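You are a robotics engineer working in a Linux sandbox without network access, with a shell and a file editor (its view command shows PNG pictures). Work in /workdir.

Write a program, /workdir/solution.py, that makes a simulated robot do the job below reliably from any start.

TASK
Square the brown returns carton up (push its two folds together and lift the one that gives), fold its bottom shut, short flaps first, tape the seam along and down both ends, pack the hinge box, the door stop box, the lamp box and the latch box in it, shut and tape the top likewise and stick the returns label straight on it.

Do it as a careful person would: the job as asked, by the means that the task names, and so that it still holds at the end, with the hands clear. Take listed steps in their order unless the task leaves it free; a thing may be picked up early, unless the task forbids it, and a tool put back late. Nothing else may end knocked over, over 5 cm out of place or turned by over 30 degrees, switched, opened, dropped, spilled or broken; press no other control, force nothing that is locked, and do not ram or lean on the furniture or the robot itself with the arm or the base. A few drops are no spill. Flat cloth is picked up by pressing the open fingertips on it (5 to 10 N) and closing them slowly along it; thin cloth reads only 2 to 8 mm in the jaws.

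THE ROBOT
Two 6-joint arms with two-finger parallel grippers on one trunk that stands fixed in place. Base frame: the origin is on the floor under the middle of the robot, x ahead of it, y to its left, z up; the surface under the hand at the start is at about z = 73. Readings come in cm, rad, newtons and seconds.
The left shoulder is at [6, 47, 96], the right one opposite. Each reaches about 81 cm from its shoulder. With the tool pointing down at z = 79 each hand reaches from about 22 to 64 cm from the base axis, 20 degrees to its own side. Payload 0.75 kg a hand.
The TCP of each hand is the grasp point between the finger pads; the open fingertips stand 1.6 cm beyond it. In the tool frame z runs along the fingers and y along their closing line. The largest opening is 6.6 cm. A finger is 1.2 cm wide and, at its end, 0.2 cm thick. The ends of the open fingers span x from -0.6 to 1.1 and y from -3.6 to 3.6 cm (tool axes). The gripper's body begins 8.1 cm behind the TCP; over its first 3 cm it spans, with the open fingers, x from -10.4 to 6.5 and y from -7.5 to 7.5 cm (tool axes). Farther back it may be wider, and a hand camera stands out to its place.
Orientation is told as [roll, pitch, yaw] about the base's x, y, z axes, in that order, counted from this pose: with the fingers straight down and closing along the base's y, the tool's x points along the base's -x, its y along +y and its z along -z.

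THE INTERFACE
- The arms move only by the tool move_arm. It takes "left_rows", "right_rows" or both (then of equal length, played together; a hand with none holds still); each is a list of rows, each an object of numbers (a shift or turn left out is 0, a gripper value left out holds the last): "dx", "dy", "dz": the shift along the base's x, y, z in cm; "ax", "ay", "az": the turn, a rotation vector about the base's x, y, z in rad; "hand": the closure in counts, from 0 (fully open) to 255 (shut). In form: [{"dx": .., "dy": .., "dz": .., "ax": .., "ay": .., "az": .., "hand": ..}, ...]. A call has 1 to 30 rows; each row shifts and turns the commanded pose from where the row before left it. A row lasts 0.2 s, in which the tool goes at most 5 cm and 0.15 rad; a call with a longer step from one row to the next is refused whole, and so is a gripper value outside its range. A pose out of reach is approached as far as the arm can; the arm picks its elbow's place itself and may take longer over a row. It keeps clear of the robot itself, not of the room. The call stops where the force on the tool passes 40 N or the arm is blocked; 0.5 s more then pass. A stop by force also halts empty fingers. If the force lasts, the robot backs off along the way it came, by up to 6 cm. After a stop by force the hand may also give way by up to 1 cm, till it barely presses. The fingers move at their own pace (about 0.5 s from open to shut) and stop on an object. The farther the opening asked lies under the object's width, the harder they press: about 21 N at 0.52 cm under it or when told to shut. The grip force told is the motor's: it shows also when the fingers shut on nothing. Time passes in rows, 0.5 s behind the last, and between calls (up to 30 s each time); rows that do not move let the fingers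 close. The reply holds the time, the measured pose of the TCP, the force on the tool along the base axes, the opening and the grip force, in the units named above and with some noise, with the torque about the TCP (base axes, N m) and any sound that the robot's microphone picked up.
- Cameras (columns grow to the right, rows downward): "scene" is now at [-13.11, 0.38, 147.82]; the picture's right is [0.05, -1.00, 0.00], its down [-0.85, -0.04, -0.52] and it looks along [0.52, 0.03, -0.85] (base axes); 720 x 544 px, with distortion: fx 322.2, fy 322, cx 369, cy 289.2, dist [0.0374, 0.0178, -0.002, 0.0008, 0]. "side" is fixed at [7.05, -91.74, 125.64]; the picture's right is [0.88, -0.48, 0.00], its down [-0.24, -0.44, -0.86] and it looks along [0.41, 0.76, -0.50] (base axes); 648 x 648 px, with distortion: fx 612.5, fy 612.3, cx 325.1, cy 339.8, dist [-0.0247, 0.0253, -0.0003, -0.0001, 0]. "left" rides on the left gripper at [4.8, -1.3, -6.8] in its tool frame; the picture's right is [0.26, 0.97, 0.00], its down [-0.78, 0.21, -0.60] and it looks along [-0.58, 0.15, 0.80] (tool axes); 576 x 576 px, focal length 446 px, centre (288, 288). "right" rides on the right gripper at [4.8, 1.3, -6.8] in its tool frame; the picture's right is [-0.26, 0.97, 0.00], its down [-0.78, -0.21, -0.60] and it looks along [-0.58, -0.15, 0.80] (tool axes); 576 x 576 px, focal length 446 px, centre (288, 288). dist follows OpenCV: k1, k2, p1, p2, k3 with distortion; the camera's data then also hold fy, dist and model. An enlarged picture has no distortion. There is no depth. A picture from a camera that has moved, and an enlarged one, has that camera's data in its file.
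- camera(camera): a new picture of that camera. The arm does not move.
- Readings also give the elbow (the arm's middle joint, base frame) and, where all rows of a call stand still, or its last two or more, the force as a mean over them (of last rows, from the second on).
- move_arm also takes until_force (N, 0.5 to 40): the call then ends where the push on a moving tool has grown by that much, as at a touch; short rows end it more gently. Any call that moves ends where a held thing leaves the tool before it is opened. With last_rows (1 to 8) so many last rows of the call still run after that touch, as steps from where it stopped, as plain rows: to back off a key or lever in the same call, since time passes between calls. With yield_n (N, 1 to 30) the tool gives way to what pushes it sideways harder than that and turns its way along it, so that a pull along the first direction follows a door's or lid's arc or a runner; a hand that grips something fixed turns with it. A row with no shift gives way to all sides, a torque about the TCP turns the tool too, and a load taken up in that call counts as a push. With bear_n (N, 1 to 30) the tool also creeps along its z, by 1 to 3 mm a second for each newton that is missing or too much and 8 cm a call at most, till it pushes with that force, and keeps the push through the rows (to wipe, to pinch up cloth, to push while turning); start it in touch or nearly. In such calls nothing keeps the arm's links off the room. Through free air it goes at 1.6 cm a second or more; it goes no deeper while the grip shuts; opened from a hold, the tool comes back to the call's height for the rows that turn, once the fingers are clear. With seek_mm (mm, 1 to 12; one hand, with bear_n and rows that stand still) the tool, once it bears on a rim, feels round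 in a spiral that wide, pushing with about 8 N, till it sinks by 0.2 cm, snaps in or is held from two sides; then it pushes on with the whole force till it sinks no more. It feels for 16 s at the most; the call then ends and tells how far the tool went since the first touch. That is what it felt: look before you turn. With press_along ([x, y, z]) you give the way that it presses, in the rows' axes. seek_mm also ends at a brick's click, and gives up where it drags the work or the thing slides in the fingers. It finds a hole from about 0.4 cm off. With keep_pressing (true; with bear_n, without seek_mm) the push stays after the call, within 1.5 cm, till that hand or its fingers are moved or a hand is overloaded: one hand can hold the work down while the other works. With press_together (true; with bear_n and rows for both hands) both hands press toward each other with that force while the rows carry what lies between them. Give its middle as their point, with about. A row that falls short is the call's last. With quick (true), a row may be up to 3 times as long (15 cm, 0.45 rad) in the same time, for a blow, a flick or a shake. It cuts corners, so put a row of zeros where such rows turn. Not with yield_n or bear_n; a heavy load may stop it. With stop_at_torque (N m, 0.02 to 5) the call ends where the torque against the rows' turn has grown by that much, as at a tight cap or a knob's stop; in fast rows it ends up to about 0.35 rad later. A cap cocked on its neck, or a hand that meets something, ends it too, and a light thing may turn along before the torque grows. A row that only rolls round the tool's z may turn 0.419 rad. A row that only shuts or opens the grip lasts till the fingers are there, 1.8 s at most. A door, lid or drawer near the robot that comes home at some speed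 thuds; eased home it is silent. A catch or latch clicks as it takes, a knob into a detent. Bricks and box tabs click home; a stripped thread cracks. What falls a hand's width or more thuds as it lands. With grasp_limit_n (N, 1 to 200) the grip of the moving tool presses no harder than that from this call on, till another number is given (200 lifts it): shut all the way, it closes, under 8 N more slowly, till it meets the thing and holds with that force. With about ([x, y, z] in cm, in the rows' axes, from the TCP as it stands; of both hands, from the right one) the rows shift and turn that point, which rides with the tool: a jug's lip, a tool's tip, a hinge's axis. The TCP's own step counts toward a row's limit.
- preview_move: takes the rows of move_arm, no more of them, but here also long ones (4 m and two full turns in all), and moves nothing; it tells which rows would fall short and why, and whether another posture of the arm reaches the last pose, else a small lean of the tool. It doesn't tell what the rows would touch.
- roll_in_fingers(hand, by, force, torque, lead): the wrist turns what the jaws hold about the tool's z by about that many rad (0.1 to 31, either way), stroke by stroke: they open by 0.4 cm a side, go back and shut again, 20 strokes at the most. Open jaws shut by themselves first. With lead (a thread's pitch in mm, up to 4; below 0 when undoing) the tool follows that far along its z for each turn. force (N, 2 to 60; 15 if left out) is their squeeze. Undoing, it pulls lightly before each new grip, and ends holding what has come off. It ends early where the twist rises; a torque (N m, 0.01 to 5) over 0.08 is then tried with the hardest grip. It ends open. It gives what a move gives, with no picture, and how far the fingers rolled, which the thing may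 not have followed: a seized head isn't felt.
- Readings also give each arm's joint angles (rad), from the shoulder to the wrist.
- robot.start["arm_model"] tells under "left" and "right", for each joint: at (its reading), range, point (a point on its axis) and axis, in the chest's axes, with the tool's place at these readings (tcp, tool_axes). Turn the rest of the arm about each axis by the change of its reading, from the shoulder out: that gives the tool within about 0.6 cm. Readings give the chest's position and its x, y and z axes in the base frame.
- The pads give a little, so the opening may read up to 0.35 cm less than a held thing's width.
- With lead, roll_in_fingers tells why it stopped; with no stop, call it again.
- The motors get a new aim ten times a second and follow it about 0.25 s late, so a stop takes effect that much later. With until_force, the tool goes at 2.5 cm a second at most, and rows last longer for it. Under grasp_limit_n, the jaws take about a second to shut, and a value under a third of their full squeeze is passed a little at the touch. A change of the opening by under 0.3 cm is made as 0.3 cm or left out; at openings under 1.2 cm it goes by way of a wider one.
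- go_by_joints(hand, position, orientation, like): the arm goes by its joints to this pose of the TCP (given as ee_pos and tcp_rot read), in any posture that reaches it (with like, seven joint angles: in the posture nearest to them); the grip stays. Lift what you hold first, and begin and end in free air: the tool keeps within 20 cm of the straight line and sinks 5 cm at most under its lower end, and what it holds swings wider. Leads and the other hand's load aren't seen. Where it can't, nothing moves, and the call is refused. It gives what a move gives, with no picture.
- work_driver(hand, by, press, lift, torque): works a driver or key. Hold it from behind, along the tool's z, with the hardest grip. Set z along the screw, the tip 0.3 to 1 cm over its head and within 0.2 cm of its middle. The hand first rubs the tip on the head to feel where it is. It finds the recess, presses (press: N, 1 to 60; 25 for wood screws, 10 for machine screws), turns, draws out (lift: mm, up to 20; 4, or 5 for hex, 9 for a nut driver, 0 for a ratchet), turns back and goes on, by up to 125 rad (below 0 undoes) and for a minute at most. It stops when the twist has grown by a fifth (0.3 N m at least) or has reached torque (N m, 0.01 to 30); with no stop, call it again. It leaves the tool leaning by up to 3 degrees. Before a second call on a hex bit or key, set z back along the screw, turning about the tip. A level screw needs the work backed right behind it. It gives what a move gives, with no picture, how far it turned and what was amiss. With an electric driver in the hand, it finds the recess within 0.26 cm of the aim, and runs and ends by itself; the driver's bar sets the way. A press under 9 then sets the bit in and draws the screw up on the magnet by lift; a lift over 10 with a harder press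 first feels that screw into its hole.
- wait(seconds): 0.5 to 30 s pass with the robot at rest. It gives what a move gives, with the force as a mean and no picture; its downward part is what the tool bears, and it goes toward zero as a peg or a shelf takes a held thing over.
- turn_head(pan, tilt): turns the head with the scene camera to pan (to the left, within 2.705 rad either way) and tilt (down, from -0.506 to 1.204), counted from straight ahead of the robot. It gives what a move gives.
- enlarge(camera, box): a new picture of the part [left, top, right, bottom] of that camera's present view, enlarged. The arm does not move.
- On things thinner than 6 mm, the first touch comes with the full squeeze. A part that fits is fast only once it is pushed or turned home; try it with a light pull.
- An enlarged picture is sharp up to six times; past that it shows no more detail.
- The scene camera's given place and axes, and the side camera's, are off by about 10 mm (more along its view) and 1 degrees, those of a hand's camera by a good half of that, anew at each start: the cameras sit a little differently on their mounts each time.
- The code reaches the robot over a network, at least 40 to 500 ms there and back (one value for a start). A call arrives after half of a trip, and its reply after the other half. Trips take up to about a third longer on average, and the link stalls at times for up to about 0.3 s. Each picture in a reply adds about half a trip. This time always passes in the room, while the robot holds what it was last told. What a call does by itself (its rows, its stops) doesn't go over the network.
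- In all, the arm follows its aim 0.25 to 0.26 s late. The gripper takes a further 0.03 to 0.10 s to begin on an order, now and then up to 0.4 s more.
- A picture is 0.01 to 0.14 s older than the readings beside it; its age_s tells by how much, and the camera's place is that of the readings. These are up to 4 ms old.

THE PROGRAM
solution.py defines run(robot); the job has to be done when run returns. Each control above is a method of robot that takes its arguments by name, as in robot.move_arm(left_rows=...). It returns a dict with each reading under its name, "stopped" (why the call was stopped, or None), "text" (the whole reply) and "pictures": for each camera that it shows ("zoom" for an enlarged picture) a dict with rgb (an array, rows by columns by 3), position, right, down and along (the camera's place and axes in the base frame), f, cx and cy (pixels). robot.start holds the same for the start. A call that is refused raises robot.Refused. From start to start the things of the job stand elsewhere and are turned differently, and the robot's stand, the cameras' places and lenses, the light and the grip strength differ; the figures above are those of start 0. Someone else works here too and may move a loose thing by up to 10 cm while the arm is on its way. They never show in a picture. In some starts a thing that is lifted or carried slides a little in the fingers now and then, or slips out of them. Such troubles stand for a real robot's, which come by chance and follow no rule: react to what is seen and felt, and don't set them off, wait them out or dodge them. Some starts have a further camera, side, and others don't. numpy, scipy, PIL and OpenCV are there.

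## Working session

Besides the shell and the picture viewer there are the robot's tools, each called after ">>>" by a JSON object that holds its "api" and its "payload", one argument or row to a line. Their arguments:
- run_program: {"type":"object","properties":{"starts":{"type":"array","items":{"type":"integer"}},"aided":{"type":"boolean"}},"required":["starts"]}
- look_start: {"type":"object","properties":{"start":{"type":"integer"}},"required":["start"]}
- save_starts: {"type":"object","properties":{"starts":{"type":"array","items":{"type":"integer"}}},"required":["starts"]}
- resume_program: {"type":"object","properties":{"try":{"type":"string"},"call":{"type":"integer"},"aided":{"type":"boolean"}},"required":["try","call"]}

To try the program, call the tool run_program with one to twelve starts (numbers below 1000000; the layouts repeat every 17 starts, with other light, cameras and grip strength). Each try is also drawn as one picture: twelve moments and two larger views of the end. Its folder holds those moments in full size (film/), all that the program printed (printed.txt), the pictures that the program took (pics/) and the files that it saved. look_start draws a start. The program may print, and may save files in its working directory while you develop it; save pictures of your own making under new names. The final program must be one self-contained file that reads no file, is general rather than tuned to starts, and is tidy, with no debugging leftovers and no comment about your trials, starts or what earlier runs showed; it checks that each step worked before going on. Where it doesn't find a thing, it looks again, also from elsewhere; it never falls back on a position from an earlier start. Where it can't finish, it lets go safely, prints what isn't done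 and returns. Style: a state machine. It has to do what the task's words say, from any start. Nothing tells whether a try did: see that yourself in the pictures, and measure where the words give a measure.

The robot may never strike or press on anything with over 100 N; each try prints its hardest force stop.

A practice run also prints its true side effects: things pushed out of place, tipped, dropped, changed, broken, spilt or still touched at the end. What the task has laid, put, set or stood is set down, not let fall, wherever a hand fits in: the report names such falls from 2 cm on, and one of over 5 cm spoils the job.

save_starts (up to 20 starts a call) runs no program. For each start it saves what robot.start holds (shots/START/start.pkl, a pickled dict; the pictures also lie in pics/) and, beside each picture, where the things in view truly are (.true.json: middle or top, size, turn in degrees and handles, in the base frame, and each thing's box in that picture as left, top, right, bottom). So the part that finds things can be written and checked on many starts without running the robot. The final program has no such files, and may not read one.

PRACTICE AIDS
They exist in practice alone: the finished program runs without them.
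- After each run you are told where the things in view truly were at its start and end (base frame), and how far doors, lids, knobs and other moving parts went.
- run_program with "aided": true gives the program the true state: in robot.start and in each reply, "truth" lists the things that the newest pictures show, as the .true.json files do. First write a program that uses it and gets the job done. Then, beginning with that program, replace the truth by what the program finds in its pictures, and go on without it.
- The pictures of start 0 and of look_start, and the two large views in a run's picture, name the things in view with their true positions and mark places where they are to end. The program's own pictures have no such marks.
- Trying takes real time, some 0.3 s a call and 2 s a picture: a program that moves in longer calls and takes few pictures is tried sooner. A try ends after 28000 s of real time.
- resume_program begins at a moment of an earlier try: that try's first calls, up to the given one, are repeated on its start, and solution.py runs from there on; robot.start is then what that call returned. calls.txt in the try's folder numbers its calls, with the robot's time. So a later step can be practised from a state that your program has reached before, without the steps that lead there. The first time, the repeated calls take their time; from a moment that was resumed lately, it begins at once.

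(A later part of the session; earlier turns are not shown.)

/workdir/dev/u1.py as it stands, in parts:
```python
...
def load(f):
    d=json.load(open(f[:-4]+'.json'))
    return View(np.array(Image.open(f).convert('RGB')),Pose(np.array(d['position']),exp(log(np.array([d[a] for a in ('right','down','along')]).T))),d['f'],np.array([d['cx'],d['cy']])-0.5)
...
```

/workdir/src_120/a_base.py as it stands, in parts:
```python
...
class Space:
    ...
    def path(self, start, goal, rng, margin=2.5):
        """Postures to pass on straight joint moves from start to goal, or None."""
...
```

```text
truly, parts that move: brown returns carton left bottom flap turns from 90 (shut) to 0 (open) degrees: 0 at the start, 0 to 0.2 on the way, 0.2 at the end; brown returns carton front bottom flap turns from 90 (shut) to 0 (open) degrees: 0 at the start, 0 to 0.2 on the way, 0.1 at the end; brown returns carton back bottom flap turns from 90 (shut) to 0 (open) degrees: 0 at the start, 0 to 0.4 on the way, 0.4 at the end; brown returns carton left wall turns from 90 (shut) to 0 (open) degrees: 2 at the start, 2 to 2 on the way, 2 at the end; brown returns carton right bottom flap turns from 90 (shut) to 0 (open) degrees: -0 at the start, -0.1 to -0 on the way, -0.1 at the end; brown returns carton back wall turns from 90 (shut) to 0 (open) degrees: 178 at the start, 178 to 178 on the way, 178 at the end; brown returns carton right wall turns from 90 (shut) to 0 (open) degrees: 2 at the start, 2 to 2 on the way, 2 at the end; brown returns carton left top flap turns from 90 (shut) to 0 (open) degrees: 0 at the start, 0 to 0.3 on the way, 0.3 at the end
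open_up: the carton has not opened
open_up: the carton has not opened
open_up: the carton has not opened
open_up: the carton has not opened
open_up: the carton has not opened
open_up: the carton has not opened
open_up: the carton has not opened
open_up: the carton has not opened
Not done: squaring the carton up and shutting and taping its bottom; turning it over; packing the boxes; shutting and taping its top; sticking the label on.

start 74: the program ran to its end; ended at 1413 s after 868 calls; force stops 0; side effects: none; picture: runs/120_start74/film.png
truly, at the start (base frame, cm): brown returns carton middle [43.9, -12.5, 73.2], turned -90.0 degrees; hinge box middle [34.7, 18.7, 74.9], turned -89.0 degrees; brown returns carton inside top [39.5, -12.5, 81.8], turned -90.0 degrees; door stop box middle [34.8, 8.5, 75.4], turned -89.0 degrees; lamp box middle [42.5, 18.7, 76.3], turned -89.0 degrees; latch box middle [42.8, 8.5, 75.1], turned -89.0 degrees; returns label middle [58.1, 14.8, 80.5], turned -124.0 degrees; brown returns carton left bottom flap middle [34.9, -9.0, 73.9], turned to 0.0 degrees (shut 90.0, open 0.0); brown returns carton front bottom flap middle [34.5, -12.5, 73.2], turned to 0.0 degrees (shut 90.0, open 0.0); brown returns carton left wall middle [43.9, -8.9, 73.9], turned to 2.0 degrees (shut 90.0, open 0.0); spares tray middle [38.7, 13.5, 73.6], turned -89.0 degrees; brown returns carton back bottom flap middle [34.7, -29.5, 74.2], turned to 0.0 degrees (shut 90.0, open 0.0); brown returns carton back wall middle [44.1, -29.4, 74.2], turned to 178.0 degrees (shut 90.0, open 0.0); brown returns carton left top flap middle [52.9, -8.9, 73.9], turned to 0.0 degrees (shut 90.0, open 0.0); brown returns carton front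 top flap middle [53.3, -12.4, 73.2], turned to 0.0 degrees (shut 90.0, open 0.0); brown returns carton back top flap middle [53.4, -29.4, 74.2], turned to 0.0 degrees (shut 90.0, open 0.0)
truly, at the end (base frame, cm): brown returns carton middle [45.1, -16.0, 78.2], turned -57.0 degrees; hinge box middle [40.8, -19.0, 74.8], turned 127.0 degrees; brown returns carton inside top [37.9, -20.8, 73.8], turned -57.0 degrees; door stop box middle [36.6, -13.6, 75.7], turned 126.0 degrees; lamp box middle [31.4, -17.3, 76.6], turned -53.0 degrees; latch box middle [35.3, -22.8, 75.2], turned -56.0 degrees; returns label middle [34.3, -22.4, 83.5], turned -148.0 degrees; brown returns carton right top flap middle [42.2, -27.4, 82.9], turned to 90.3 degrees (shut 90.0, open 0.0); blue tape gun middle [50.0, -49.2, 75.9], turned 9.0 degrees; brown returns carton back top flap middle [34.2, -23.2, 83.3], turned to 90.2 degrees (shut 90.0, open 0.0); brown returns carton back wall middle [30.6, -25.5, 78.2], turned to 90.1 degrees (shut 90.0, open 0.0); brown returns carton right wall middle [44.5, -31.0, 78.2], turned to 89.9 degrees (shut 90.0, open 0.0); brown returns carton back bottom flap middle [34.2, -23.2, 73.2], turned to 90.0 degrees (shut 90.0, open 0.0); brown returns carton front top flap middle [41.5, -18.4, 83.3], turned to 90.2 degrees (shut 90.0, open 0.0); brown returns carton left top flap middle [33.5, -14.2, 82.9], turned to 90.0 degrees (shut 90.0, open 0.0)
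truly, parts that move: brown returns carton left bottom flap turns from 90 (shut) to 0 (open) degrees: 0 at the start, -0.1 to 110 on the way, 89.7 at the end; brown returns carton front bottom flap turns from 90 (shut) to 0 (open) degrees: 0 at the start, 0 to 90.3 on the way, 90 at the end; brown returns carton left wall turns from 90 (shut) to 0 (open) degrees: 2 at the start, 2 to 135 on the way, 89.9 at the end; brown returns carton back bottom flap turns from 90 (shut) to 0 (open) degrees: 0 at the start, -12.7 to 90.3 on the way, 90 at the end; brown returns carton back wall turns from 90 (shut) to 0 (open) degrees: 178 at the start, 45 to 178 on the way, 90.1 at the end; brown returns carton left top flap turns from 90 (shut) to 0 (open) degrees: 0 at the start, -1.5 to 103.1 on the way, 90 at the end; brown returns carton front top flap turns from 90 (shut) to 0 (open) degrees: 0 at the start, -2.8 to 90.4 on the way, 90.2 at the end; brown returns carton back top flap turns from 90 (shut) to 0 (open) degrees: 0 at the start, -7.3 to 90.3 on the way, 90.2 at the end
square_up: a move ended early: left hand out of reach, approached as far as the arm can: row 9 (row 9: the arm can't take that pose from this posture; short by 0.3 cm and 0.017 rad)

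start 75: the program ran to its end; ended at 1409 s after 906 calls; force stops 0; side effects: none; picture: runs/120_start75/film.png
truly, at the start (base frame, cm): brown returns carton middle [45.1, -24.9, 73.2], turned -78.0 degrees; hinge box middle [42.0, 8.3, 74.9], turned 96.0 degrees; brown returns carton inside top [40.7, -25.8, 81.8], turned -78.0 degrees; door stop box middle [40.9, 18.4, 75.4], turned 96.0 degrees; lamp box middle [34.2, 7.4, 76.3], turned 96.0 degrees; latch box middle [32.9, 17.5, 75.1], turned 96.0 degrees; returns label middle [51.8, 9.9, 80.5], turned -83.0 degrees; brown returns carton left bottom flap middle [35.6, -23.3, 73.9], turned to 0.0 degrees (shut 90.0, open 0.0); brown returns carton left wall middle [44.4, -21.5, 73.9], turned to 2.0 degrees (shut 90.0, open 0.0); brown returns carton front bottom flap middle [35.9, -26.8, 73.2], turned to 0.0 degrees (shut 90.0, open 0.0); brown returns carton left top flap middle [53.2, -19.6, 73.9], turned to 0.0 degrees (shut 90.0, open 0.0); brown returns carton front top flap middle [54.3, -23.0, 73.2], turned to 0.0 degrees (shut 90.0, open 0.0); brown returns carton back bottom flap middle [39.4, -43.5, 74.2], turned to 0.0 degrees (shut 90.0, open 0.0); brown returns carton back wall middle [48.6, -41.5, 74.2], turned to 178.0 degrees (shut 90.0, open 0.0); brown returns carton right bottom flap middle [40.5, -46.8, 73.5], turned to -0.0 degrees (shut 90.0, open 0.0); spares tray middle [37.4, 13.0, 73.6], turned 96.0 degrees
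truly, at the end (base frame, cm): brown returns carton middle [45.1, -16.2, 78.2], turned -58.0 degrees; hinge box middle [40.4, -19.6, 74.8], turned -58.0 degrees; brown returns carton inside top [37.8, -20.8, 73.8], turned -58.0 degrees; door stop box middle [36.6, -14.0, 75.7], turned 124.0 degrees; lamp box middle [31.2, -17.4, 76.6], turned 124.0 degrees; latch box middle [35.1, -23.0, 75.2], turned -56.0 degrees; returns label middle [34.2, -22.1, 83.5], turned -148.0 degrees; blue tape gun middle [48.1, -59.8, 75.9], turned -3.0 degrees; brown returns carton right top flap middle [42.0, -27.5, 82.9], turned to 89.9 degrees (shut 90.0, open 0.0); brown returns carton back top flap middle [34.1, -23.2, 83.3], turned to 90.2 degrees (shut 90.0, open 0.0); brown returns carton back wall middle [30.5, -25.6, 78.2], turned to 90.4 degrees (shut 90.0, open 0.0); brown returns carton right wall middle [44.3, -31.1, 78.2], turned to 89.6 degrees (shut 90.0, open 0.0); brown returns carton right bottom flap middle [42.0, -27.5, 73.5], turned to 89.7 degrees (shut 90.0, open 0.0); brown returns carton back bottom flap middle [34.1, -23.2, 73.2], turned to 90.0 degrees (shut 90.0, open 0.0); brown returns carton front top flap middle [41.4, -18.5, 83.3], turned to 90.2 degrees (shut 90.0, open 0.0); brown returns carton left top flap middle [33.6, -14.2, 82.9], turned to 89.9 degrees (shut 90.0, open 0.0)
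truly, parts that move: brown returns carton left bottom flap turns from 90 (shut) to 0 (open) degrees: 0 at the start, -0.2 to 106 on the way, 89.7 at the end; brown returns carton left wall turns from 90 (shut) to 0 (open) degrees: 2 at the start, 2 to 134.2 on the way, 89.6 at the end; brown returns carton front bottom flap turns from 90 (shut) to 0 (open) degrees: 0 at the start, -2.1 to 90.3 on the way, 90 at the end; brown returns carton left top flap turns from 90 (shut) to 0 (open) degrees: 0 at the start, -1.7 to 97.6 on the way, 89.9 at the end; brown returns carton front top flap turns from 90 (shut) to 0 (open) degrees: 0 at the start, -2.9 to 90.3 on the way, 90.2 at the end; brown returns carton back bottom flap turns from 90 (shut) to 0 (open) degrees: 0 at the start, -30.1 to 90.3 on the way, 90 at the end; brown returns carton back wall turns from 90 (shut) to 0 (open) degrees: 178 at the start, 45.8 to 178 on the way, 90.4 at the end; brown returns carton right bottom flap turns from 90 (shut) to 0 (open) degrees: -0 at the start, -0.1 to 155.2 on the way, 89.7 at the end
check_tape: the tape has a gap

start 76: the program ran to its end; ended at 1608 s after 976 calls; force stops 0; side effects: none; picture: runs/120_start76/film.png
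truly, at the start (base frame, cm): brown returns carton middle [37.8, -5.2, 73.2], turned -84.0 degrees; hinge box middle [37.2, 20.4, 74.9], turned 79.0 degrees; brown returns carton inside top [33.4, -5.7, 81.8], turned -84.0 degrees; door stop box middle [39.1, 30.5, 75.4], turned 79.0 degrees; lamp box middle [29.5, 21.9, 76.3], turned 79.0 degrees; latch box middle [31.3, 32.0, 75.1], turned 79.0 degrees; returns label middle [55.6, 23.1, 80.5], turned -115.0 degrees; brown returns carton left bottom flap middle [28.5, -2.7, 73.9], turned to 0.0 degrees (shut 90.0, open 0.0); brown returns carton front bottom flap middle [28.5, -6.2, 73.2], turned to 0.0 degrees (shut 90.0, open 0.0); brown returns carton left wall middle [37.4, -1.7, 73.9], turned to 2.0 degrees (shut 90.0, open 0.0); brown returns carton back bottom flap middle [30.3, -23.1, 74.2], turned to 0.0 degrees (shut 90.0, open 0.0); brown returns carton back wall middle [39.6, -22.1, 74.2], turned to 178.0 degrees (shut 90.0, open 0.0); brown returns carton left top flap middle [46.4, -0.7, 73.9], turned to 0.0 degrees (shut 90.0, open 0.0); brown returns carton front top flap middle [47.1, -4.2, 73.2], turned to 0.0 degrees (shut 90.0, open 0.0); spares tray middle [34.3, 26.3, 73.6], turned 79.0 degrees; label feeder middle [58.0, 21.9, 76.7], turned -115.0 degrees
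truly, at the end (base frame, cm): brown returns carton middle [45.3, -12.2, 78.2], turned -48.0 degrees; hinge box middle [41.2, -16.4, 74.8], turned 133.0 degrees; brown returns carton inside top [38.9, -18.0, 73.8], turned -48.0 degrees; door stop box middle [35.9, -11.6, 75.7], turned -44.0 degrees; lamp box middle [31.5, -15.8, 76.6], turned -48.0 degrees; latch box middle [36.5, -20.7, 75.2], turned -46.0 degrees; returns label middle [35.2, -20.2, 83.5], turned -139.0 degrees; blue tape gun middle [42.7, -42.1, 75.9], turned 21.0 degrees; spares tray middle [34.2, 26.3, 73.6], turned 79.0 degrees; brown returns carton back wall middle [32.4, -23.8, 78.2], turned to 89.7 degrees (shut 90.0, open 0.0); brown returns carton back top flap middle [35.6, -20.9, 83.3], turned to 90.2 degrees (shut 90.0, open 0.0); brown returns carton right top flap middle [44.2, -23.8, 82.9], turned to 90.0 degrees (shut 90.0, open 0.0); brown returns carton right wall middle [47.0, -27.0, 78.2], turned to 90.3 degrees (shut 90.0, open 0.0); brown returns carton back bottom flap middle [35.6, -20.9, 73.2], turned to 90.0 degrees (shut 90.0, open 0.0)
truly, parts that move: brown returns carton left bottom flap turns from 90 (shut) to 0 (open) degrees: 0 at the start, 0 to 105.2 on the way, 89.7 at the end; brown returns carton front bottom flap turns from 90 (shut) to 0 (open) degrees: 0 at the start, -0.2 to 90.3 on the way, 90 at the end; brown returns carton left wall turns from 90 (shut) to 0 (open) degrees: 2 at the start, 2 to 135 on the way, 90.3 at the end; brown returns carton back bottom flap turns from 90 (shut) to 0 (open) degrees: 0 at the start, -14.4 to 90.4 on the way, 90 at the end; brown returns carton back wall turns from 90 (shut) to 0 (open) degrees: 178 at the start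, 45 to 178 on the way, 89.7 at the end; brown returns carton left top flap turns from 90 (shut) to 0 (open) degrees: 0 at the start, -1.4 to 92.7 on the way, 89.9 at the end; brown returns carton front top flap turns from 90 (shut) to 0 (open) degrees: 0 at the start, -3.3 to 90.3 on the way, 90.2 at the end; brown returns carton back top flap turns from 90 (shut) to 0 (open) degrees: 0 at the start, -0.8 to 90.3 on the way, 90.2 at the end
open_up: the carton has not opened
return_gun: the tape gun does not sit in the fingers as it should
check_tape: the tape has a gap

start 77: the program ran to its end; ended at 1129 s after 812 calls; force stops 0; side effects: none; picture: runs/120_start77/film.png
truly, at the start (base frame, cm): brown returns carton middle [43.1, -12.8, 73.2], turned -91.0 degrees; hinge box middle [29.1, 18.1, 74.9], turned -69.0 degrees; brown returns carton inside top [38.6, -12.7, 81.8], turned -91.0 degrees; door stop box middle [32.9, 8.6, 75.4], turned -69.0 degrees; lamp box middle [36.4, 20.9, 76.3], turned -69.0 degrees; latch box middle [40.3, 11.5, 75.1], turned -69.0 degrees; returns label middle [52.4, 22.3, 80.5], turned -114.0 degrees; spares tray middle [34.7, 14.7, 73.6], turned -69.0 degrees; brown returns carton left bottom flap middle [34.2, -9.1, 73.9], turned to 0.0 degrees (shut 90.0, open 0.0); brown returns carton front bottom flap middle [33.7, -12.6, 73.2], turned to 0.0 degrees (shut 90.0, open 0.0); label feeder middle [54.7, 21.2, 76.7], turned -114.0 degrees; brown returns carton left wall middle [43.2, -9.3, 73.9], turned to 2.0 degrees (shut 90.0, open 0.0); brown returns carton back bottom flap middle [33.3, -29.6, 74.2], turned to 0.0 degrees (shut 90.0, open 0.0); brown returns carton left top flap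 middle [52.2, -9.5, 73.9], turned to 0.0 degrees (shut 90.0, open 0.0); brown returns carton back wall middle [42.7, -29.8, 74.2], turned to 178.0 degrees (shut 90.0, open 0.0); brown returns carton front top flap middle [52.5, -13.0, 73.2], turned to 0.0 degrees (shut 90.0, open 0.0)
truly, at the end (base frame, cm): brown returns carton middle [45.9, -16.7, 78.2], turned -58.0 degrees; hinge box middle [41.7, -20.1, 75.0], turned -58.0 degrees; brown returns carton inside top [38.5, -21.3, 73.8], turned -58.0 degrees; door stop box middle [37.7, -14.4, 75.7], turned -57.0 degrees; lamp box middle [32.0, -17.7, 76.6], turned -58.0 degrees; latch box middle [35.8, -23.4, 75.0], turned 122.0 degrees; returns label middle [34.8, -22.9, 83.5], turned -150.0 degrees; blue tape gun middle [42.2, -51.0, 75.9], turned 12.0 degrees; brown returns carton right top flap middle [42.7, -28.0, 82.9], turned to 90.0 degrees (shut 90.0, open 0.0); brown returns carton back top flap middle [34.8, -23.6, 83.3], turned to 90.2 degrees (shut 90.0, open 0.0); brown returns carton back wall middle [31.2, -25.9, 78.2], turned to 90.2 degrees (shut 90.0, open 0.0); brown returns carton right wall middle [45.0, -31.7, 78.2], turned to 89.8 degrees (shut 90.0, open 0.0); brown returns carton right bottom flap middle [42.7, -28.0, 73.5], turned to 89.7 degrees (shut 90.0, open 0.0); brown returns carton back bottom flap middle [34.8, -23.6, 73.2], turned to 90.0 degrees (shut 90.0, open 0.0); brown returns carton front top flap middle [42.2, -19.0, 83.3], turned to 90.2 degrees (shut 90.0, open 0.0); brown returns carton left top flap middle [34.4, -14.6, 82.9], turned to 90.0 degrees (shut 90.0, open 0.0)
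truly, parts that move: brown returns carton left bottom flap turns from 90 (shut) to 0 (open) degrees: 0 at the start, -0.1 to 107.8 on the way, 89.7 at the end; brown returns carton front bottom flap turns from 90 (shut) to 0 (open) degrees: 0 at the start, -0.8 to 90.3 on the way, 90 at the end; brown returns carton left wall turns from 90 (shut) to 0 (open) degrees: 2 at the start, 2 to 135 on the way, 89.8 at the end; brown returns carton back bottom flap turns from 90 (shut) to 0 (open) degrees: 0 at the start, -12.8 to 90.4 on the way, 90 at the end; brown returns carton left top flap turns from 90 (shut) to 0 (open) degrees: 0 at the start, -1.4 to 101.9 on the way, 90 at the end; brown returns carton back wall turns from 90 (shut) to 0 (open) degrees: 178 at the start, 45 to 178 on the way, 90.2 at the end; brown returns carton front top flap turns from 90 (shut) to 0 (open) degrees: 0 at the start, -4.4 to 90.4 on the way, 90.2 at the end; brown returns carton right bottom flap turns from 90 (shut) to 0 (open) degrees: -0 at the start, -0 to 166.2 on the way, 89.7 at the end

start 78: the program ran to its end; ended at 1135 s after 788 calls; force stops 0; side effects: none; picture: runs/120_start78/film.png
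truly, at the start (base frame, cm): brown returns carton middle [46.4, -12.9, 73.2], turned -96.0 degrees; hinge box middle [42.6, 11.1, 74.9], turned 117.0 degrees; brown returns carton inside top [41.9, -12.4, 81.8], turned -96.0 degrees; door stop box middle [37.9, 20.2, 75.4], turned 117.0 degrees; lamp box middle [35.7, 7.5, 76.3], turned 117.0 degrees; latch box middle [30.8, 16.5, 75.1], turned 117.0 degrees; returns label middle [54.8, 13.7, 80.5], turned -86.0 degrees; spares tray middle [36.6, 13.9, 73.6], turned 117.0 degrees; label feeder middle [57.4, 13.8, 76.7], turned -86.0 degrees; brown returns carton left bottom flap middle [37.8, -8.4, 73.9], turned to 0.0 degrees (shut 90.0, open 0.0); brown returns carton front bottom flap middle [37.0, -11.9, 73.2], turned to 0.0 degrees (shut 90.0, open 0.0); brown returns carton back bottom flap middle [35.3, -28.8, 74.2], turned to 0.0 degrees (shut 90.0, open 0.0); brown returns carton left wall middle [46.7, -9.4, 73.9], turned to 2.0 degrees (shut 90.0, open 0.0); brown returns carton right bottom flap middle [35.3, -32.3, 73.5], turned to -0.0 degrees (shut 90.0, open 0.0); brown returns carton back wall middle [44.6, -29.8, 74.2], turned to 178.0 degrees (shut 90.0, open 0.0); brown returns carton right wall middle [44.2, -33.3, 73.5], turned to 2.0 degrees (shut 90.0, open 0.0)
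truly, at the end (base frame, cm): brown returns carton middle [45.6, -16.1, 78.2], turned -57.0 degrees; hinge box middle [41.1, -19.5, 75.0], turned 121.0 degrees; brown returns carton inside top [38.3, -20.8, 73.8], turned -57.0 degrees; door stop box middle [36.9, -13.8, 75.7], turned 124.0 degrees; lamp box middle [31.3, -17.5, 76.6], turned 123.0 degrees; latch box middle [35.5, -23.1, 75.2], turned 124.0 degrees; returns label middle [34.7, -22.1, 83.5], turned -146.0 degrees; blue tape gun middle [44.7, -53.0, 75.9], turned 26.0 degrees; brown returns carton right top flap middle [42.5, -27.4, 82.9], turned to 90.0 degrees (shut 90.0, open 0.0); brown returns carton back top flap middle [34.6, -23.2, 83.3], turned to 90.2 degrees (shut 90.0, open 0.0); brown returns carton back wall middle [31.0, -25.5, 78.2], turned to 90.2 degrees (shut 90.0, open 0.0); brown returns carton right wall middle [44.8, -31.1, 78.2], turned to 89.8 degrees (shut 90.0, open 0.0); brown returns carton right bottom flap middle [42.5, -27.4, 73.5], turned to 89.7 degrees (shut 90.0, open 0.0); brown returns carton back bottom flap middle [34.6, -23.2, 73.2], turned to 90.0 degrees (shut 90.0, open 0.0); brown returns carton front top flap middle [42.0, -18.5, 83.3], turned to 90.2 degrees (shut 90.0, open 0.0); brown returns carton left top flap middle [34.1, -14.2, 82.9], turned to 89.9 degrees (shut 90.0, open 0.0)
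truly, parts that move: brown returns carton left bottom flap turns from 90 (shut) to 0 (open) degrees: 0 at the start, 0 to 101 on the way, 89.7 at the end; brown returns carton front bottom flap turns from 90 (shut) to 0 (open) degrees: 0 at the start, 0 to 90.3 on the way, 90 at the end; brown returns carton back bottom flap turns from 90 (shut) to 0 (open) degrees: 0 at the start, -13.4 to 90.3 on the way, 90 at the end; brown returns carton left wall turns from 90 (shut) to 0 (open) degrees: 2 at the start, 2 to 135 on the way, 89.8 at the end; brown returns carton right bottom flap turns from 90 (shut) to 0 (open) degrees: -0 at the start, -0 to 161.8 on the way, 89.7 at the end; brown returns carton back wall turns from 90 (shut) to 0 (open) degrees: 178 at the start, 45 to 178 on the way, 90.2 at the end; brown returns carton right wall turns from 90 (shut) to 0 (open) degrees: 2 at the start, 2 to 135 on the way, 89.8 at the end; brown returns carton left top flap turns from 90 (shut) to 0 (open) degrees: 0 at the start, -1.4 to 96.5 on the way, 89.9 at the end

start 79: the program ran to its end; ended at 1534 s after 816 calls; force stops 0; side effects: none; picture: runs/120_start79/film.png
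truly, at the start (base frame, cm): brown returns carton middle [41.1, -25.9, 73.2], turned -65.0 degrees; hinge box middle [36.5, 5.3, 74.9], turned 85.0 degrees; brown returns carton inside top [37.1, -27.7, 81.8], turned -65.0 degrees; door stop box middle [37.4, 15.5, 75.4], turned 85.0 degrees; lamp box middle [28.7, 6.0, 76.3], turned 85.0 degrees; latch box middle [29.4, 16.2, 75.1], turned 85.0 degrees; returns label middle [49.1, 4.7, 80.5], turned -69.0 degrees; brown returns carton left bottom flap middle [31.5, -26.4, 73.9], turned to 0.0 degrees (shut 90.0, open 0.0); brown returns carton front bottom flap middle [32.6, -29.8, 73.2], turned to 0.0 degrees (shut 90.0, open 0.0); brown returns carton left wall middle [39.7, -22.7, 73.9], turned to 2.0 degrees (shut 90.0, open 0.0); spares tray middle [33.0, 10.9, 73.6], turned 85.0 degrees; brown returns carton back bottom flap middle [39.7, -45.2, 74.2], turned to 0.0 degrees (shut 90.0, open 0.0); brown returns carton left top flap middle [47.8, -18.9, 73.9], turned to 0.0 degrees (shut 90.0, open 0.0); brown returns carton back wall middle [48.2, -41.3, 74.2], turned to 178.0 degrees (shut 90.0, open 0.0); brown returns carton front top flap middle [49.7, -21.9, 73.2], turned to 0.0 degrees (shut 90.0, open 0.0); brown returns carton right bottom flap middle [41.5, -48.3, 73.5], turned to -0.0 degrees (shut 90.0, open 0.0)
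truly, at the end (base frame, cm): hinge box middle [40.6, -20.8, 75.0], turned -63.0 degrees; brown returns carton inside top [37.6, -21.9, 73.8], turned -61.0 degrees; door stop box middle [37.0, -14.5, 75.7], turned 118.0 degrees; lamp box middle [31.2, -18.1, 76.6], turned 118.0 degrees; latch box middle [34.9, -23.9, 75.2], turned -60.0 degrees; returns label middle [34.3, -23.0, 83.5], turned -151.0 degrees; blue tape gun middle [41.3, -65.1, 75.9], turned 11.0 degrees; brown returns carton right top flap middle [41.4, -28.8, 82.9], turned to 90.1 degrees (shut 90.0, open 0.0); brown returns carton right wall middle [43.4, -32.6, 78.2], turned to 89.9 degrees (shut 90.0, open 0.0); brown returns carton back top flap middle [33.8, -24.0, 83.3], turned to 90.2 degrees (shut 90.0, open 0.0); brown returns carton back wall middle [30.0, -26.1, 78.2], turned to 90.1 degrees (shut 90.0, open 0.0); brown returns carton right bottom flap middle [41.4, -28.8, 73.5], turned to 89.7 degrees (shut 90.0, open 0.0); brown returns carton front top flap middle [41.4, -19.8, 83.3], turned to 90.2 degrees (shut 90.0, open 0.0); brown returns carton back bottom flap middle [33.8, -24.0, 73.2], turned to 90.0 degrees (shut 90.0, open 0.0); brown returns carton left top flap middle [33.8, -15.0, 82.9], turned to 90.0 degrees (shut 90.0, open 0.0)
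truly, parts that move: brown returns carton left bottom flap turns from 90 (shut) to 0 (open) degrees: 0 at the start, 0 to 114.4 on the way, 89.7 at the end; brown returns carton front bottom flap turns from 90 (shut) to 0 (open) degrees: 0 at the start, -1.5 to 90.3 on the way, 90 at the end; brown returns carton left wall turns from 90 (shut) to 0 (open) degrees: 2 at the start, 2 to 132.6 on the way, 89.9 at the end; brown returns carton back bottom flap turns from 90 (shut) to 0 (open) degrees: 0 at the start, -25.8 to 90.5 on the way, 90 at the end; brown returns carton left top flap turns from 90 (shut) to 0 (open) degrees: 0 at the start, -2.2 to 101.5 on the way, 90 at the end; brown returns carton back wall turns from 90 (shut) to 0 (open) degrees: 178 at the start, 47.4 to 178 on the way, 90.1 at the end; brown returns carton front top flap turns from 90 (shut) to 0 (open) degrees: 0 at the start, -3.2 to 90.3 on the way, 90.2 at the end; brown returns carton right bottom flap turns from 90 (shut) to 0 (open) degrees: -0 at the start, -0.6 to 162.9 on the way, 89.7 at the end
```

```bash
cd /workdir; cat runs/120_start73/printed.txt | head -3; ls runs/120_start73/pics | tr '\n' ' ' | sed 's/[0-9]*_[a-z]*.json //g' | tail -c 900; sed -n 95,150p runs/120_start73/calls.txt | tr '\n' ';'
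```

```text
open_up: the carton has not opened
open_up: the carton has not opened
open_up: the carton has not opened
ng 290_zoom.png 297_zoom.png 321_zoom.png 322_zoom.png 323_zoom.png 324_zoom.png 325_zoom.png 326_zoom.png 327_zoom.png 328_zoom.png 329_zoom.png 330_zoom.png 331_zoom.png 333_zoom.png 340_zoom.png 364_zoom.png 365_zoom.png 366_zoom.png 367_zoom.png 368_zoom.png 369_zoom.png 370_zoom.png 371_zoom.png 372_zoom.png 373_zoom.png 374_zoom.png 375_zoom.png 378_zoom.png 386_zoom.png 393_zoom.png 417_zoom.png 418_zoom.png 419_zoom.png 421_zoom.png 422_zoom.png 423_zoom.png 424_zoom.png 425_zoom.png 426_zoom.png 427_zoom.png 428_zoom.png 429_zoom.png 432_zoom.png 439_zoom.png 447_zoom.png 471_zoom.png 472_zoom.png 473_zoom.png 474_zoom.png 475_zoom.png 476_zoom.png 477_zoom.png 478_zoom.png 479_zoom.png 480_zoom.png 481_zoom.png 482_zoom.png 489_zoom.png 513_zoom.png 514_zoom.png 515_zoom.png 516_zoom.png 517_zoom.png 518_zoom.png 519_zoom.png 520_zoom.png 521_zoom.png 522_zoom.png 523_zoom.png 95 110.2 s move_arm;96 112.2 s go_by_joints;97 112.5 s enlarge;98 114.3 s move_arm;99 115.3 s move_arm;100 116.2 s move_arm;101 117.5 s move_arm;102 118.9 s move_arm;103 120.9 s go_by_joints;104 121.1 s enlarge;105 122.5 s move_arm;106 124.6 s go_by_joints;107 124.7 s enlarge;108 126.5 s move_arm;109 127.6 s move_arm;110 128.7 s move_arm;111 129.7 s move_arm;112 131.2 s move_arm;113 133.1 s go_by_joints;114 133.3 s enlarge;115 134.7 s move_arm;116 136.8 s go_by_joints;117 136.9 s enlarge;118 138.8 s move_arm;119 139.8 s move_arm;120 140.7 s move_arm;121 141.7 s move_arm;122 143.2 s move_arm;123 145.2 s go_by_joints;124 145.3 s enlarge;125 147.2 s move_arm;126 148.9 s move_arm;127 150.6 s go_by_joints;128 152.2 s go_by_joints;129 153.8 s go_by_joints;130 155.3 s go_by_joints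;131 155.4 s enlarge;132 157.6 s move_arm;133 158.5 s move_arm;134 159.3 s move_arm;135 160.4 s move_arm;136 161.4 s move_arm;137 162.3 s move_arm;138 163.1 s move_arm;139 164.0 s move_arm;140 164.9 s move_arm;141 166.3 s move_arm;142 168.0 s move_arm;143 171.5 s move_arm;144 174.1 s move_arm;145 178.0 s move_arm;146 180.1 s move_arm;147 181.7 s go_by_joints;148 183.4 s go_by_joints;149 184.9 s go_by_joints;150 186.4 s go_by_joints;
```

View /workdir/runs/120_start73/film.png

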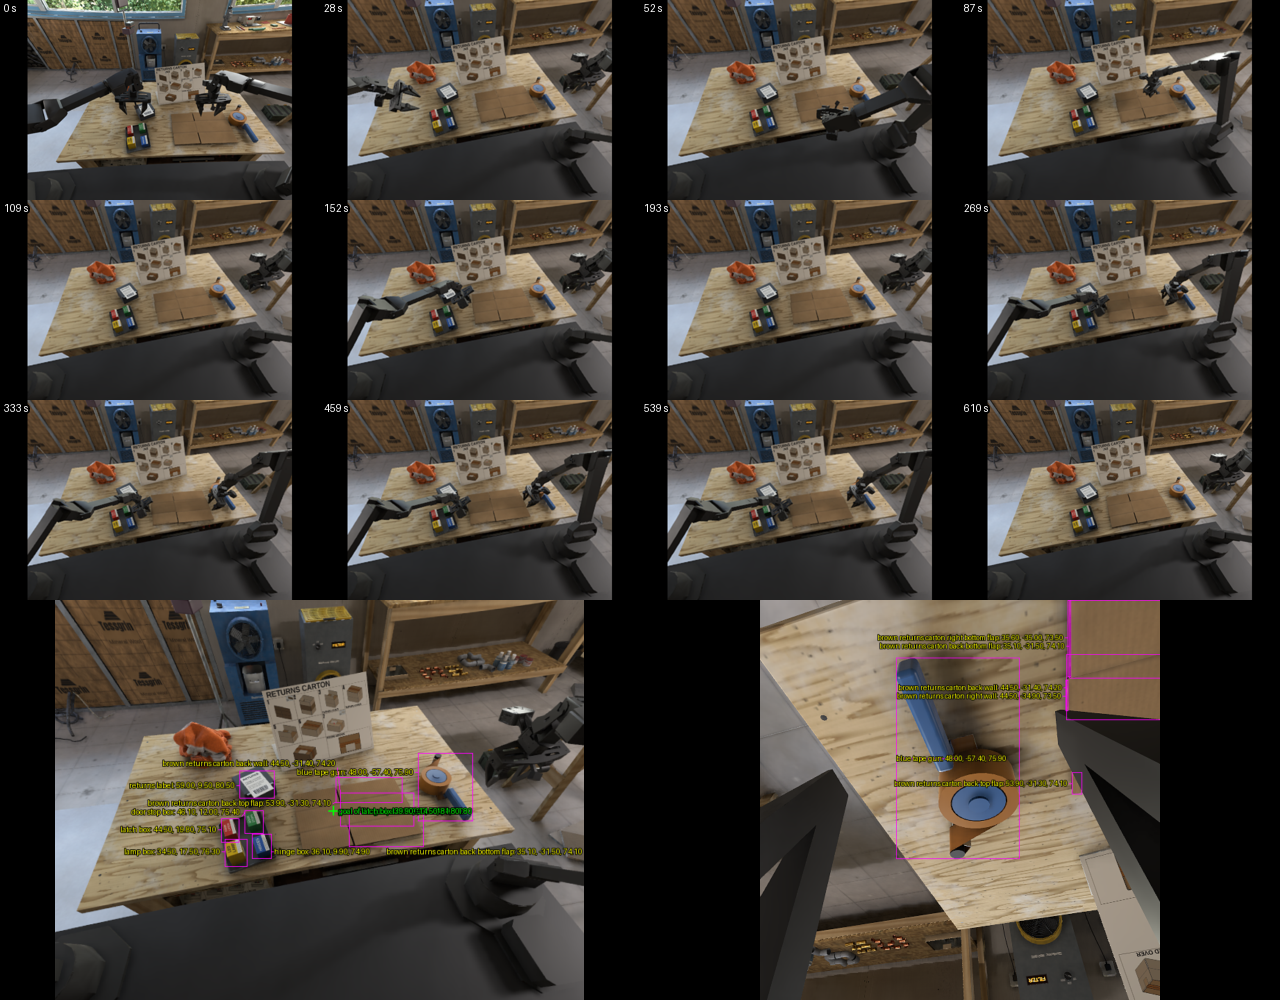

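```bash
cd /workdir
cat > dev/ends.py <<'EOF'
import sys,glob,os
from PIL import Image,ImageDraw
runs=sys.argv[1:]; W,H=420,318
im=Image.new('RGB',(4*W,H*((len(runs)+3)//4)))
for i,r in enumerate(runs):
    f=sorted(glob.glob(f'/workdir/runs/{r}/pics/*_zoom.png'),key=lambda f:int(os.path.basename(f).split('_')[0]))[-1]
    p=Image.open(f).convert('RGB').resize((W,H)); ImageDraw.Draw(p).text((4,4),r+' '+os.path.basename(f),fill='yellow'); im.paste(p,(i%4*W,i//4*H))
im.save('/workdir/v/a.png')
EOF
ls runs/120_start68/film; sed -n '/class Labelling/,$p' src/f_job.py | tail -45; ls runs/120_start68/pics | grep png | sort -n | tail -22 | tr '\n' ' '; ls runs/120_start68/pics | grep right.png | tr '\n' ' '
```

```text
00_0s.png
01_41s.png
02_75s.png
03_131s.png
04_206s.png
05_287s.png
06_439s.png
07_574s.png
08_710s.png
09_874s.png
10_1024s.png
11_1221s.png
                self.label_off = False
                raise Trouble("the label has stayed on the feeder")
            if last or error is None or abs(azimuth(error.R[:, 0])) < 2.5 and abs(error.p[1]) < 0.6:
                return lay
            arms.glide(left=lay.shifted(9 * Z), step=0.7)
            middle = self.carton.lid.at(error.p + LABEL_ACROSS * Y)
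            lay = lay.turned(Z, -azimuth(error.R[:, 0]), middle).shifted(-self.carton.lid.R @ level(error.p))

    def lay_label(self):
        """The right hand pins the label's far end down before the left one lets go of the near end."""
        arms = self.arms
        lay = self.label_poses(*self.label_grasp)[1]
        self.travel(LEFT, [lay.shifted(11 * Z), lay], "label", gently=True)
        e = self.look(place=3, yaw=8).e
        lay = self.lower_label()
        arms.carry(LEFT)
        arms.grip(RIGHT, 0)
        self.travel(RIGHT, [self.dab(4, 0, 6), self.dab(4, 0)], "label")
        arms.reach(right=self.dab(4, 0, 1))
        arms.press(RIGHT, self.dab(4, 0), -7 * Z)
        arms.grip(LEFT, 1.7)
        arms.glide(left=lay.shifted(-5 * e + 0.5 * Z), step=0.5)
        arms.glide(left=lay.shifted(-10 * e + 8 * Z))
        arms.glide(right=self.dab(4, 0, 2))
        self.park(LEFT)
        return self.press_label

    def press_label(self):
        """Dabs the label on: along its middle first, and then along both edges."""
        arms = self.arms
        if norm(arms.pose(RIGHT).p - self.dab(0, 0).p) > 10:
            self.travel(RIGHT, [self.dab(2, 0, 6), self.dab(2, 0)], "label")
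        for opening, stations in ((0, (2, 0, -2, -4.5)), (5.2, (-4.5, -2.2, 0, 2.2, 4.5))):
            arms.grip(RIGHT, opening)
            for s in stations:
                arms.glide(right=[self.dab(s, 0, 1.5), self.dab(s, 0, 0.5)], step=1.5)
                arms.press(RIGHT, self.dab(s, 0), -6 * Z)
                arms.glide(right=self.dab(s, 0, 1.5))
        arms.rise(RIGHT, 6)
        self.park()
        self.look(place=2, yaw=5)
        error = self.label_error()
        if error is None or abs(azimuth(error.R[:, 0])) > 6:
            print("Not done: the label does not lie straight on the carton.")
        return None
762_zoom.png 763_zoom.png 769_zoom.png 771_zoom.png 772_zoom.png 781_zoom.png 782_zoom.png 785_zoom.png 787_zoom.png 789_zoom.png 792_zoom.png 804_zoom.png 810_zoom.png 811_zoom.png 814_right.png 817_zoom.png 818_zoom.png 819_zoom.png 833_zoom.png 837_zoom.png 890_zoom.png 891_zoom.png 000_right.png 044_right.png 049_right.png 054_right.png 059_right.png 064_right.png 067_right.png 378_right.png 474_right.png 493_right.png 522_right.png 540_right.png 565_right.png 584_right.png 614_right.png 630_right.png 814_right.png 
```

```bash
cd /workdir && cat > dev/ends.py <<'EOF'
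import sys,glob,os,json
from PIL import Image,ImageDraw
runs=sys.argv[1:]; W,H=330,250
num=lambda f:int(os.path.basename(f).split('_')[0])
im=Image.new('RGB',(5*W,H*len(runs)))
for i,r in enumerate(runs):
    Z=sorted(glob.glob(f'/workdir/runs/{r}/pics/*_zoom.png'),key=num); R=sorted(glob.glob(f'/workdir/runs/{r}/pics/*_right.png'),key=num)
    R=[f for f in R if num(f)>120]
    # the wall views look sideways: the camera's line of sight is not steep
    walls=[f for f in R if json.load(open(f[:-4]+'.json'))['along'][2]>-0.97 and json.load(open(f[:-4]+'.json'))['position'][2]>85]
    pack=[f for f in R if f not in (R[0],R[-1])]
    last=R[-1]; k=0
    while k+1<len(R) and json.load(open(R[k+1][:-4]+'.json'))['position'][2]>json.load(open(R[0][:-4]+'.json'))['position'][2]-1.5 and abs(json.load(open(R[k+1][:-4]+'.json'))['along'][2]-json.load(open(R[0][:-4]+'.json'))['along'][2])<0.05 and num(R[k+1])-num(R[k])<140 and abs(json.load(open(R[k+1][:-4]+'.json'))['position'][0]-json.load(open(R[0][:-4]+'.json'))['position'][0])<4: k+=1
    first=R[k]
    nxt=lambda f:[z for z in Z if num(z)>num(f)][0]
    for j,f in enumerate((first,nxt(first),last,nxt(last),Z[-2])):
        p=Image.open(f).convert('RGB').resize((W,H)); ImageDraw.Draw(p).text((4,4),r[4:]+' '+os.path.basename(f),fill='yellow'); im.paste(p,(j*W,i*H))
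im.save('/workdir/v/a.png')
EOF
python3 dev/ends.py 120_start68 120_start69 120_start70 120_start71 120_start72 120_start74 && cp v/a.png v/e1.png && python3 dev/ends.py 120_start75 120_start76 120_start77 120_start78 120_start79 && cp v/a.png v/e2.png
```

```text
(no output)
```

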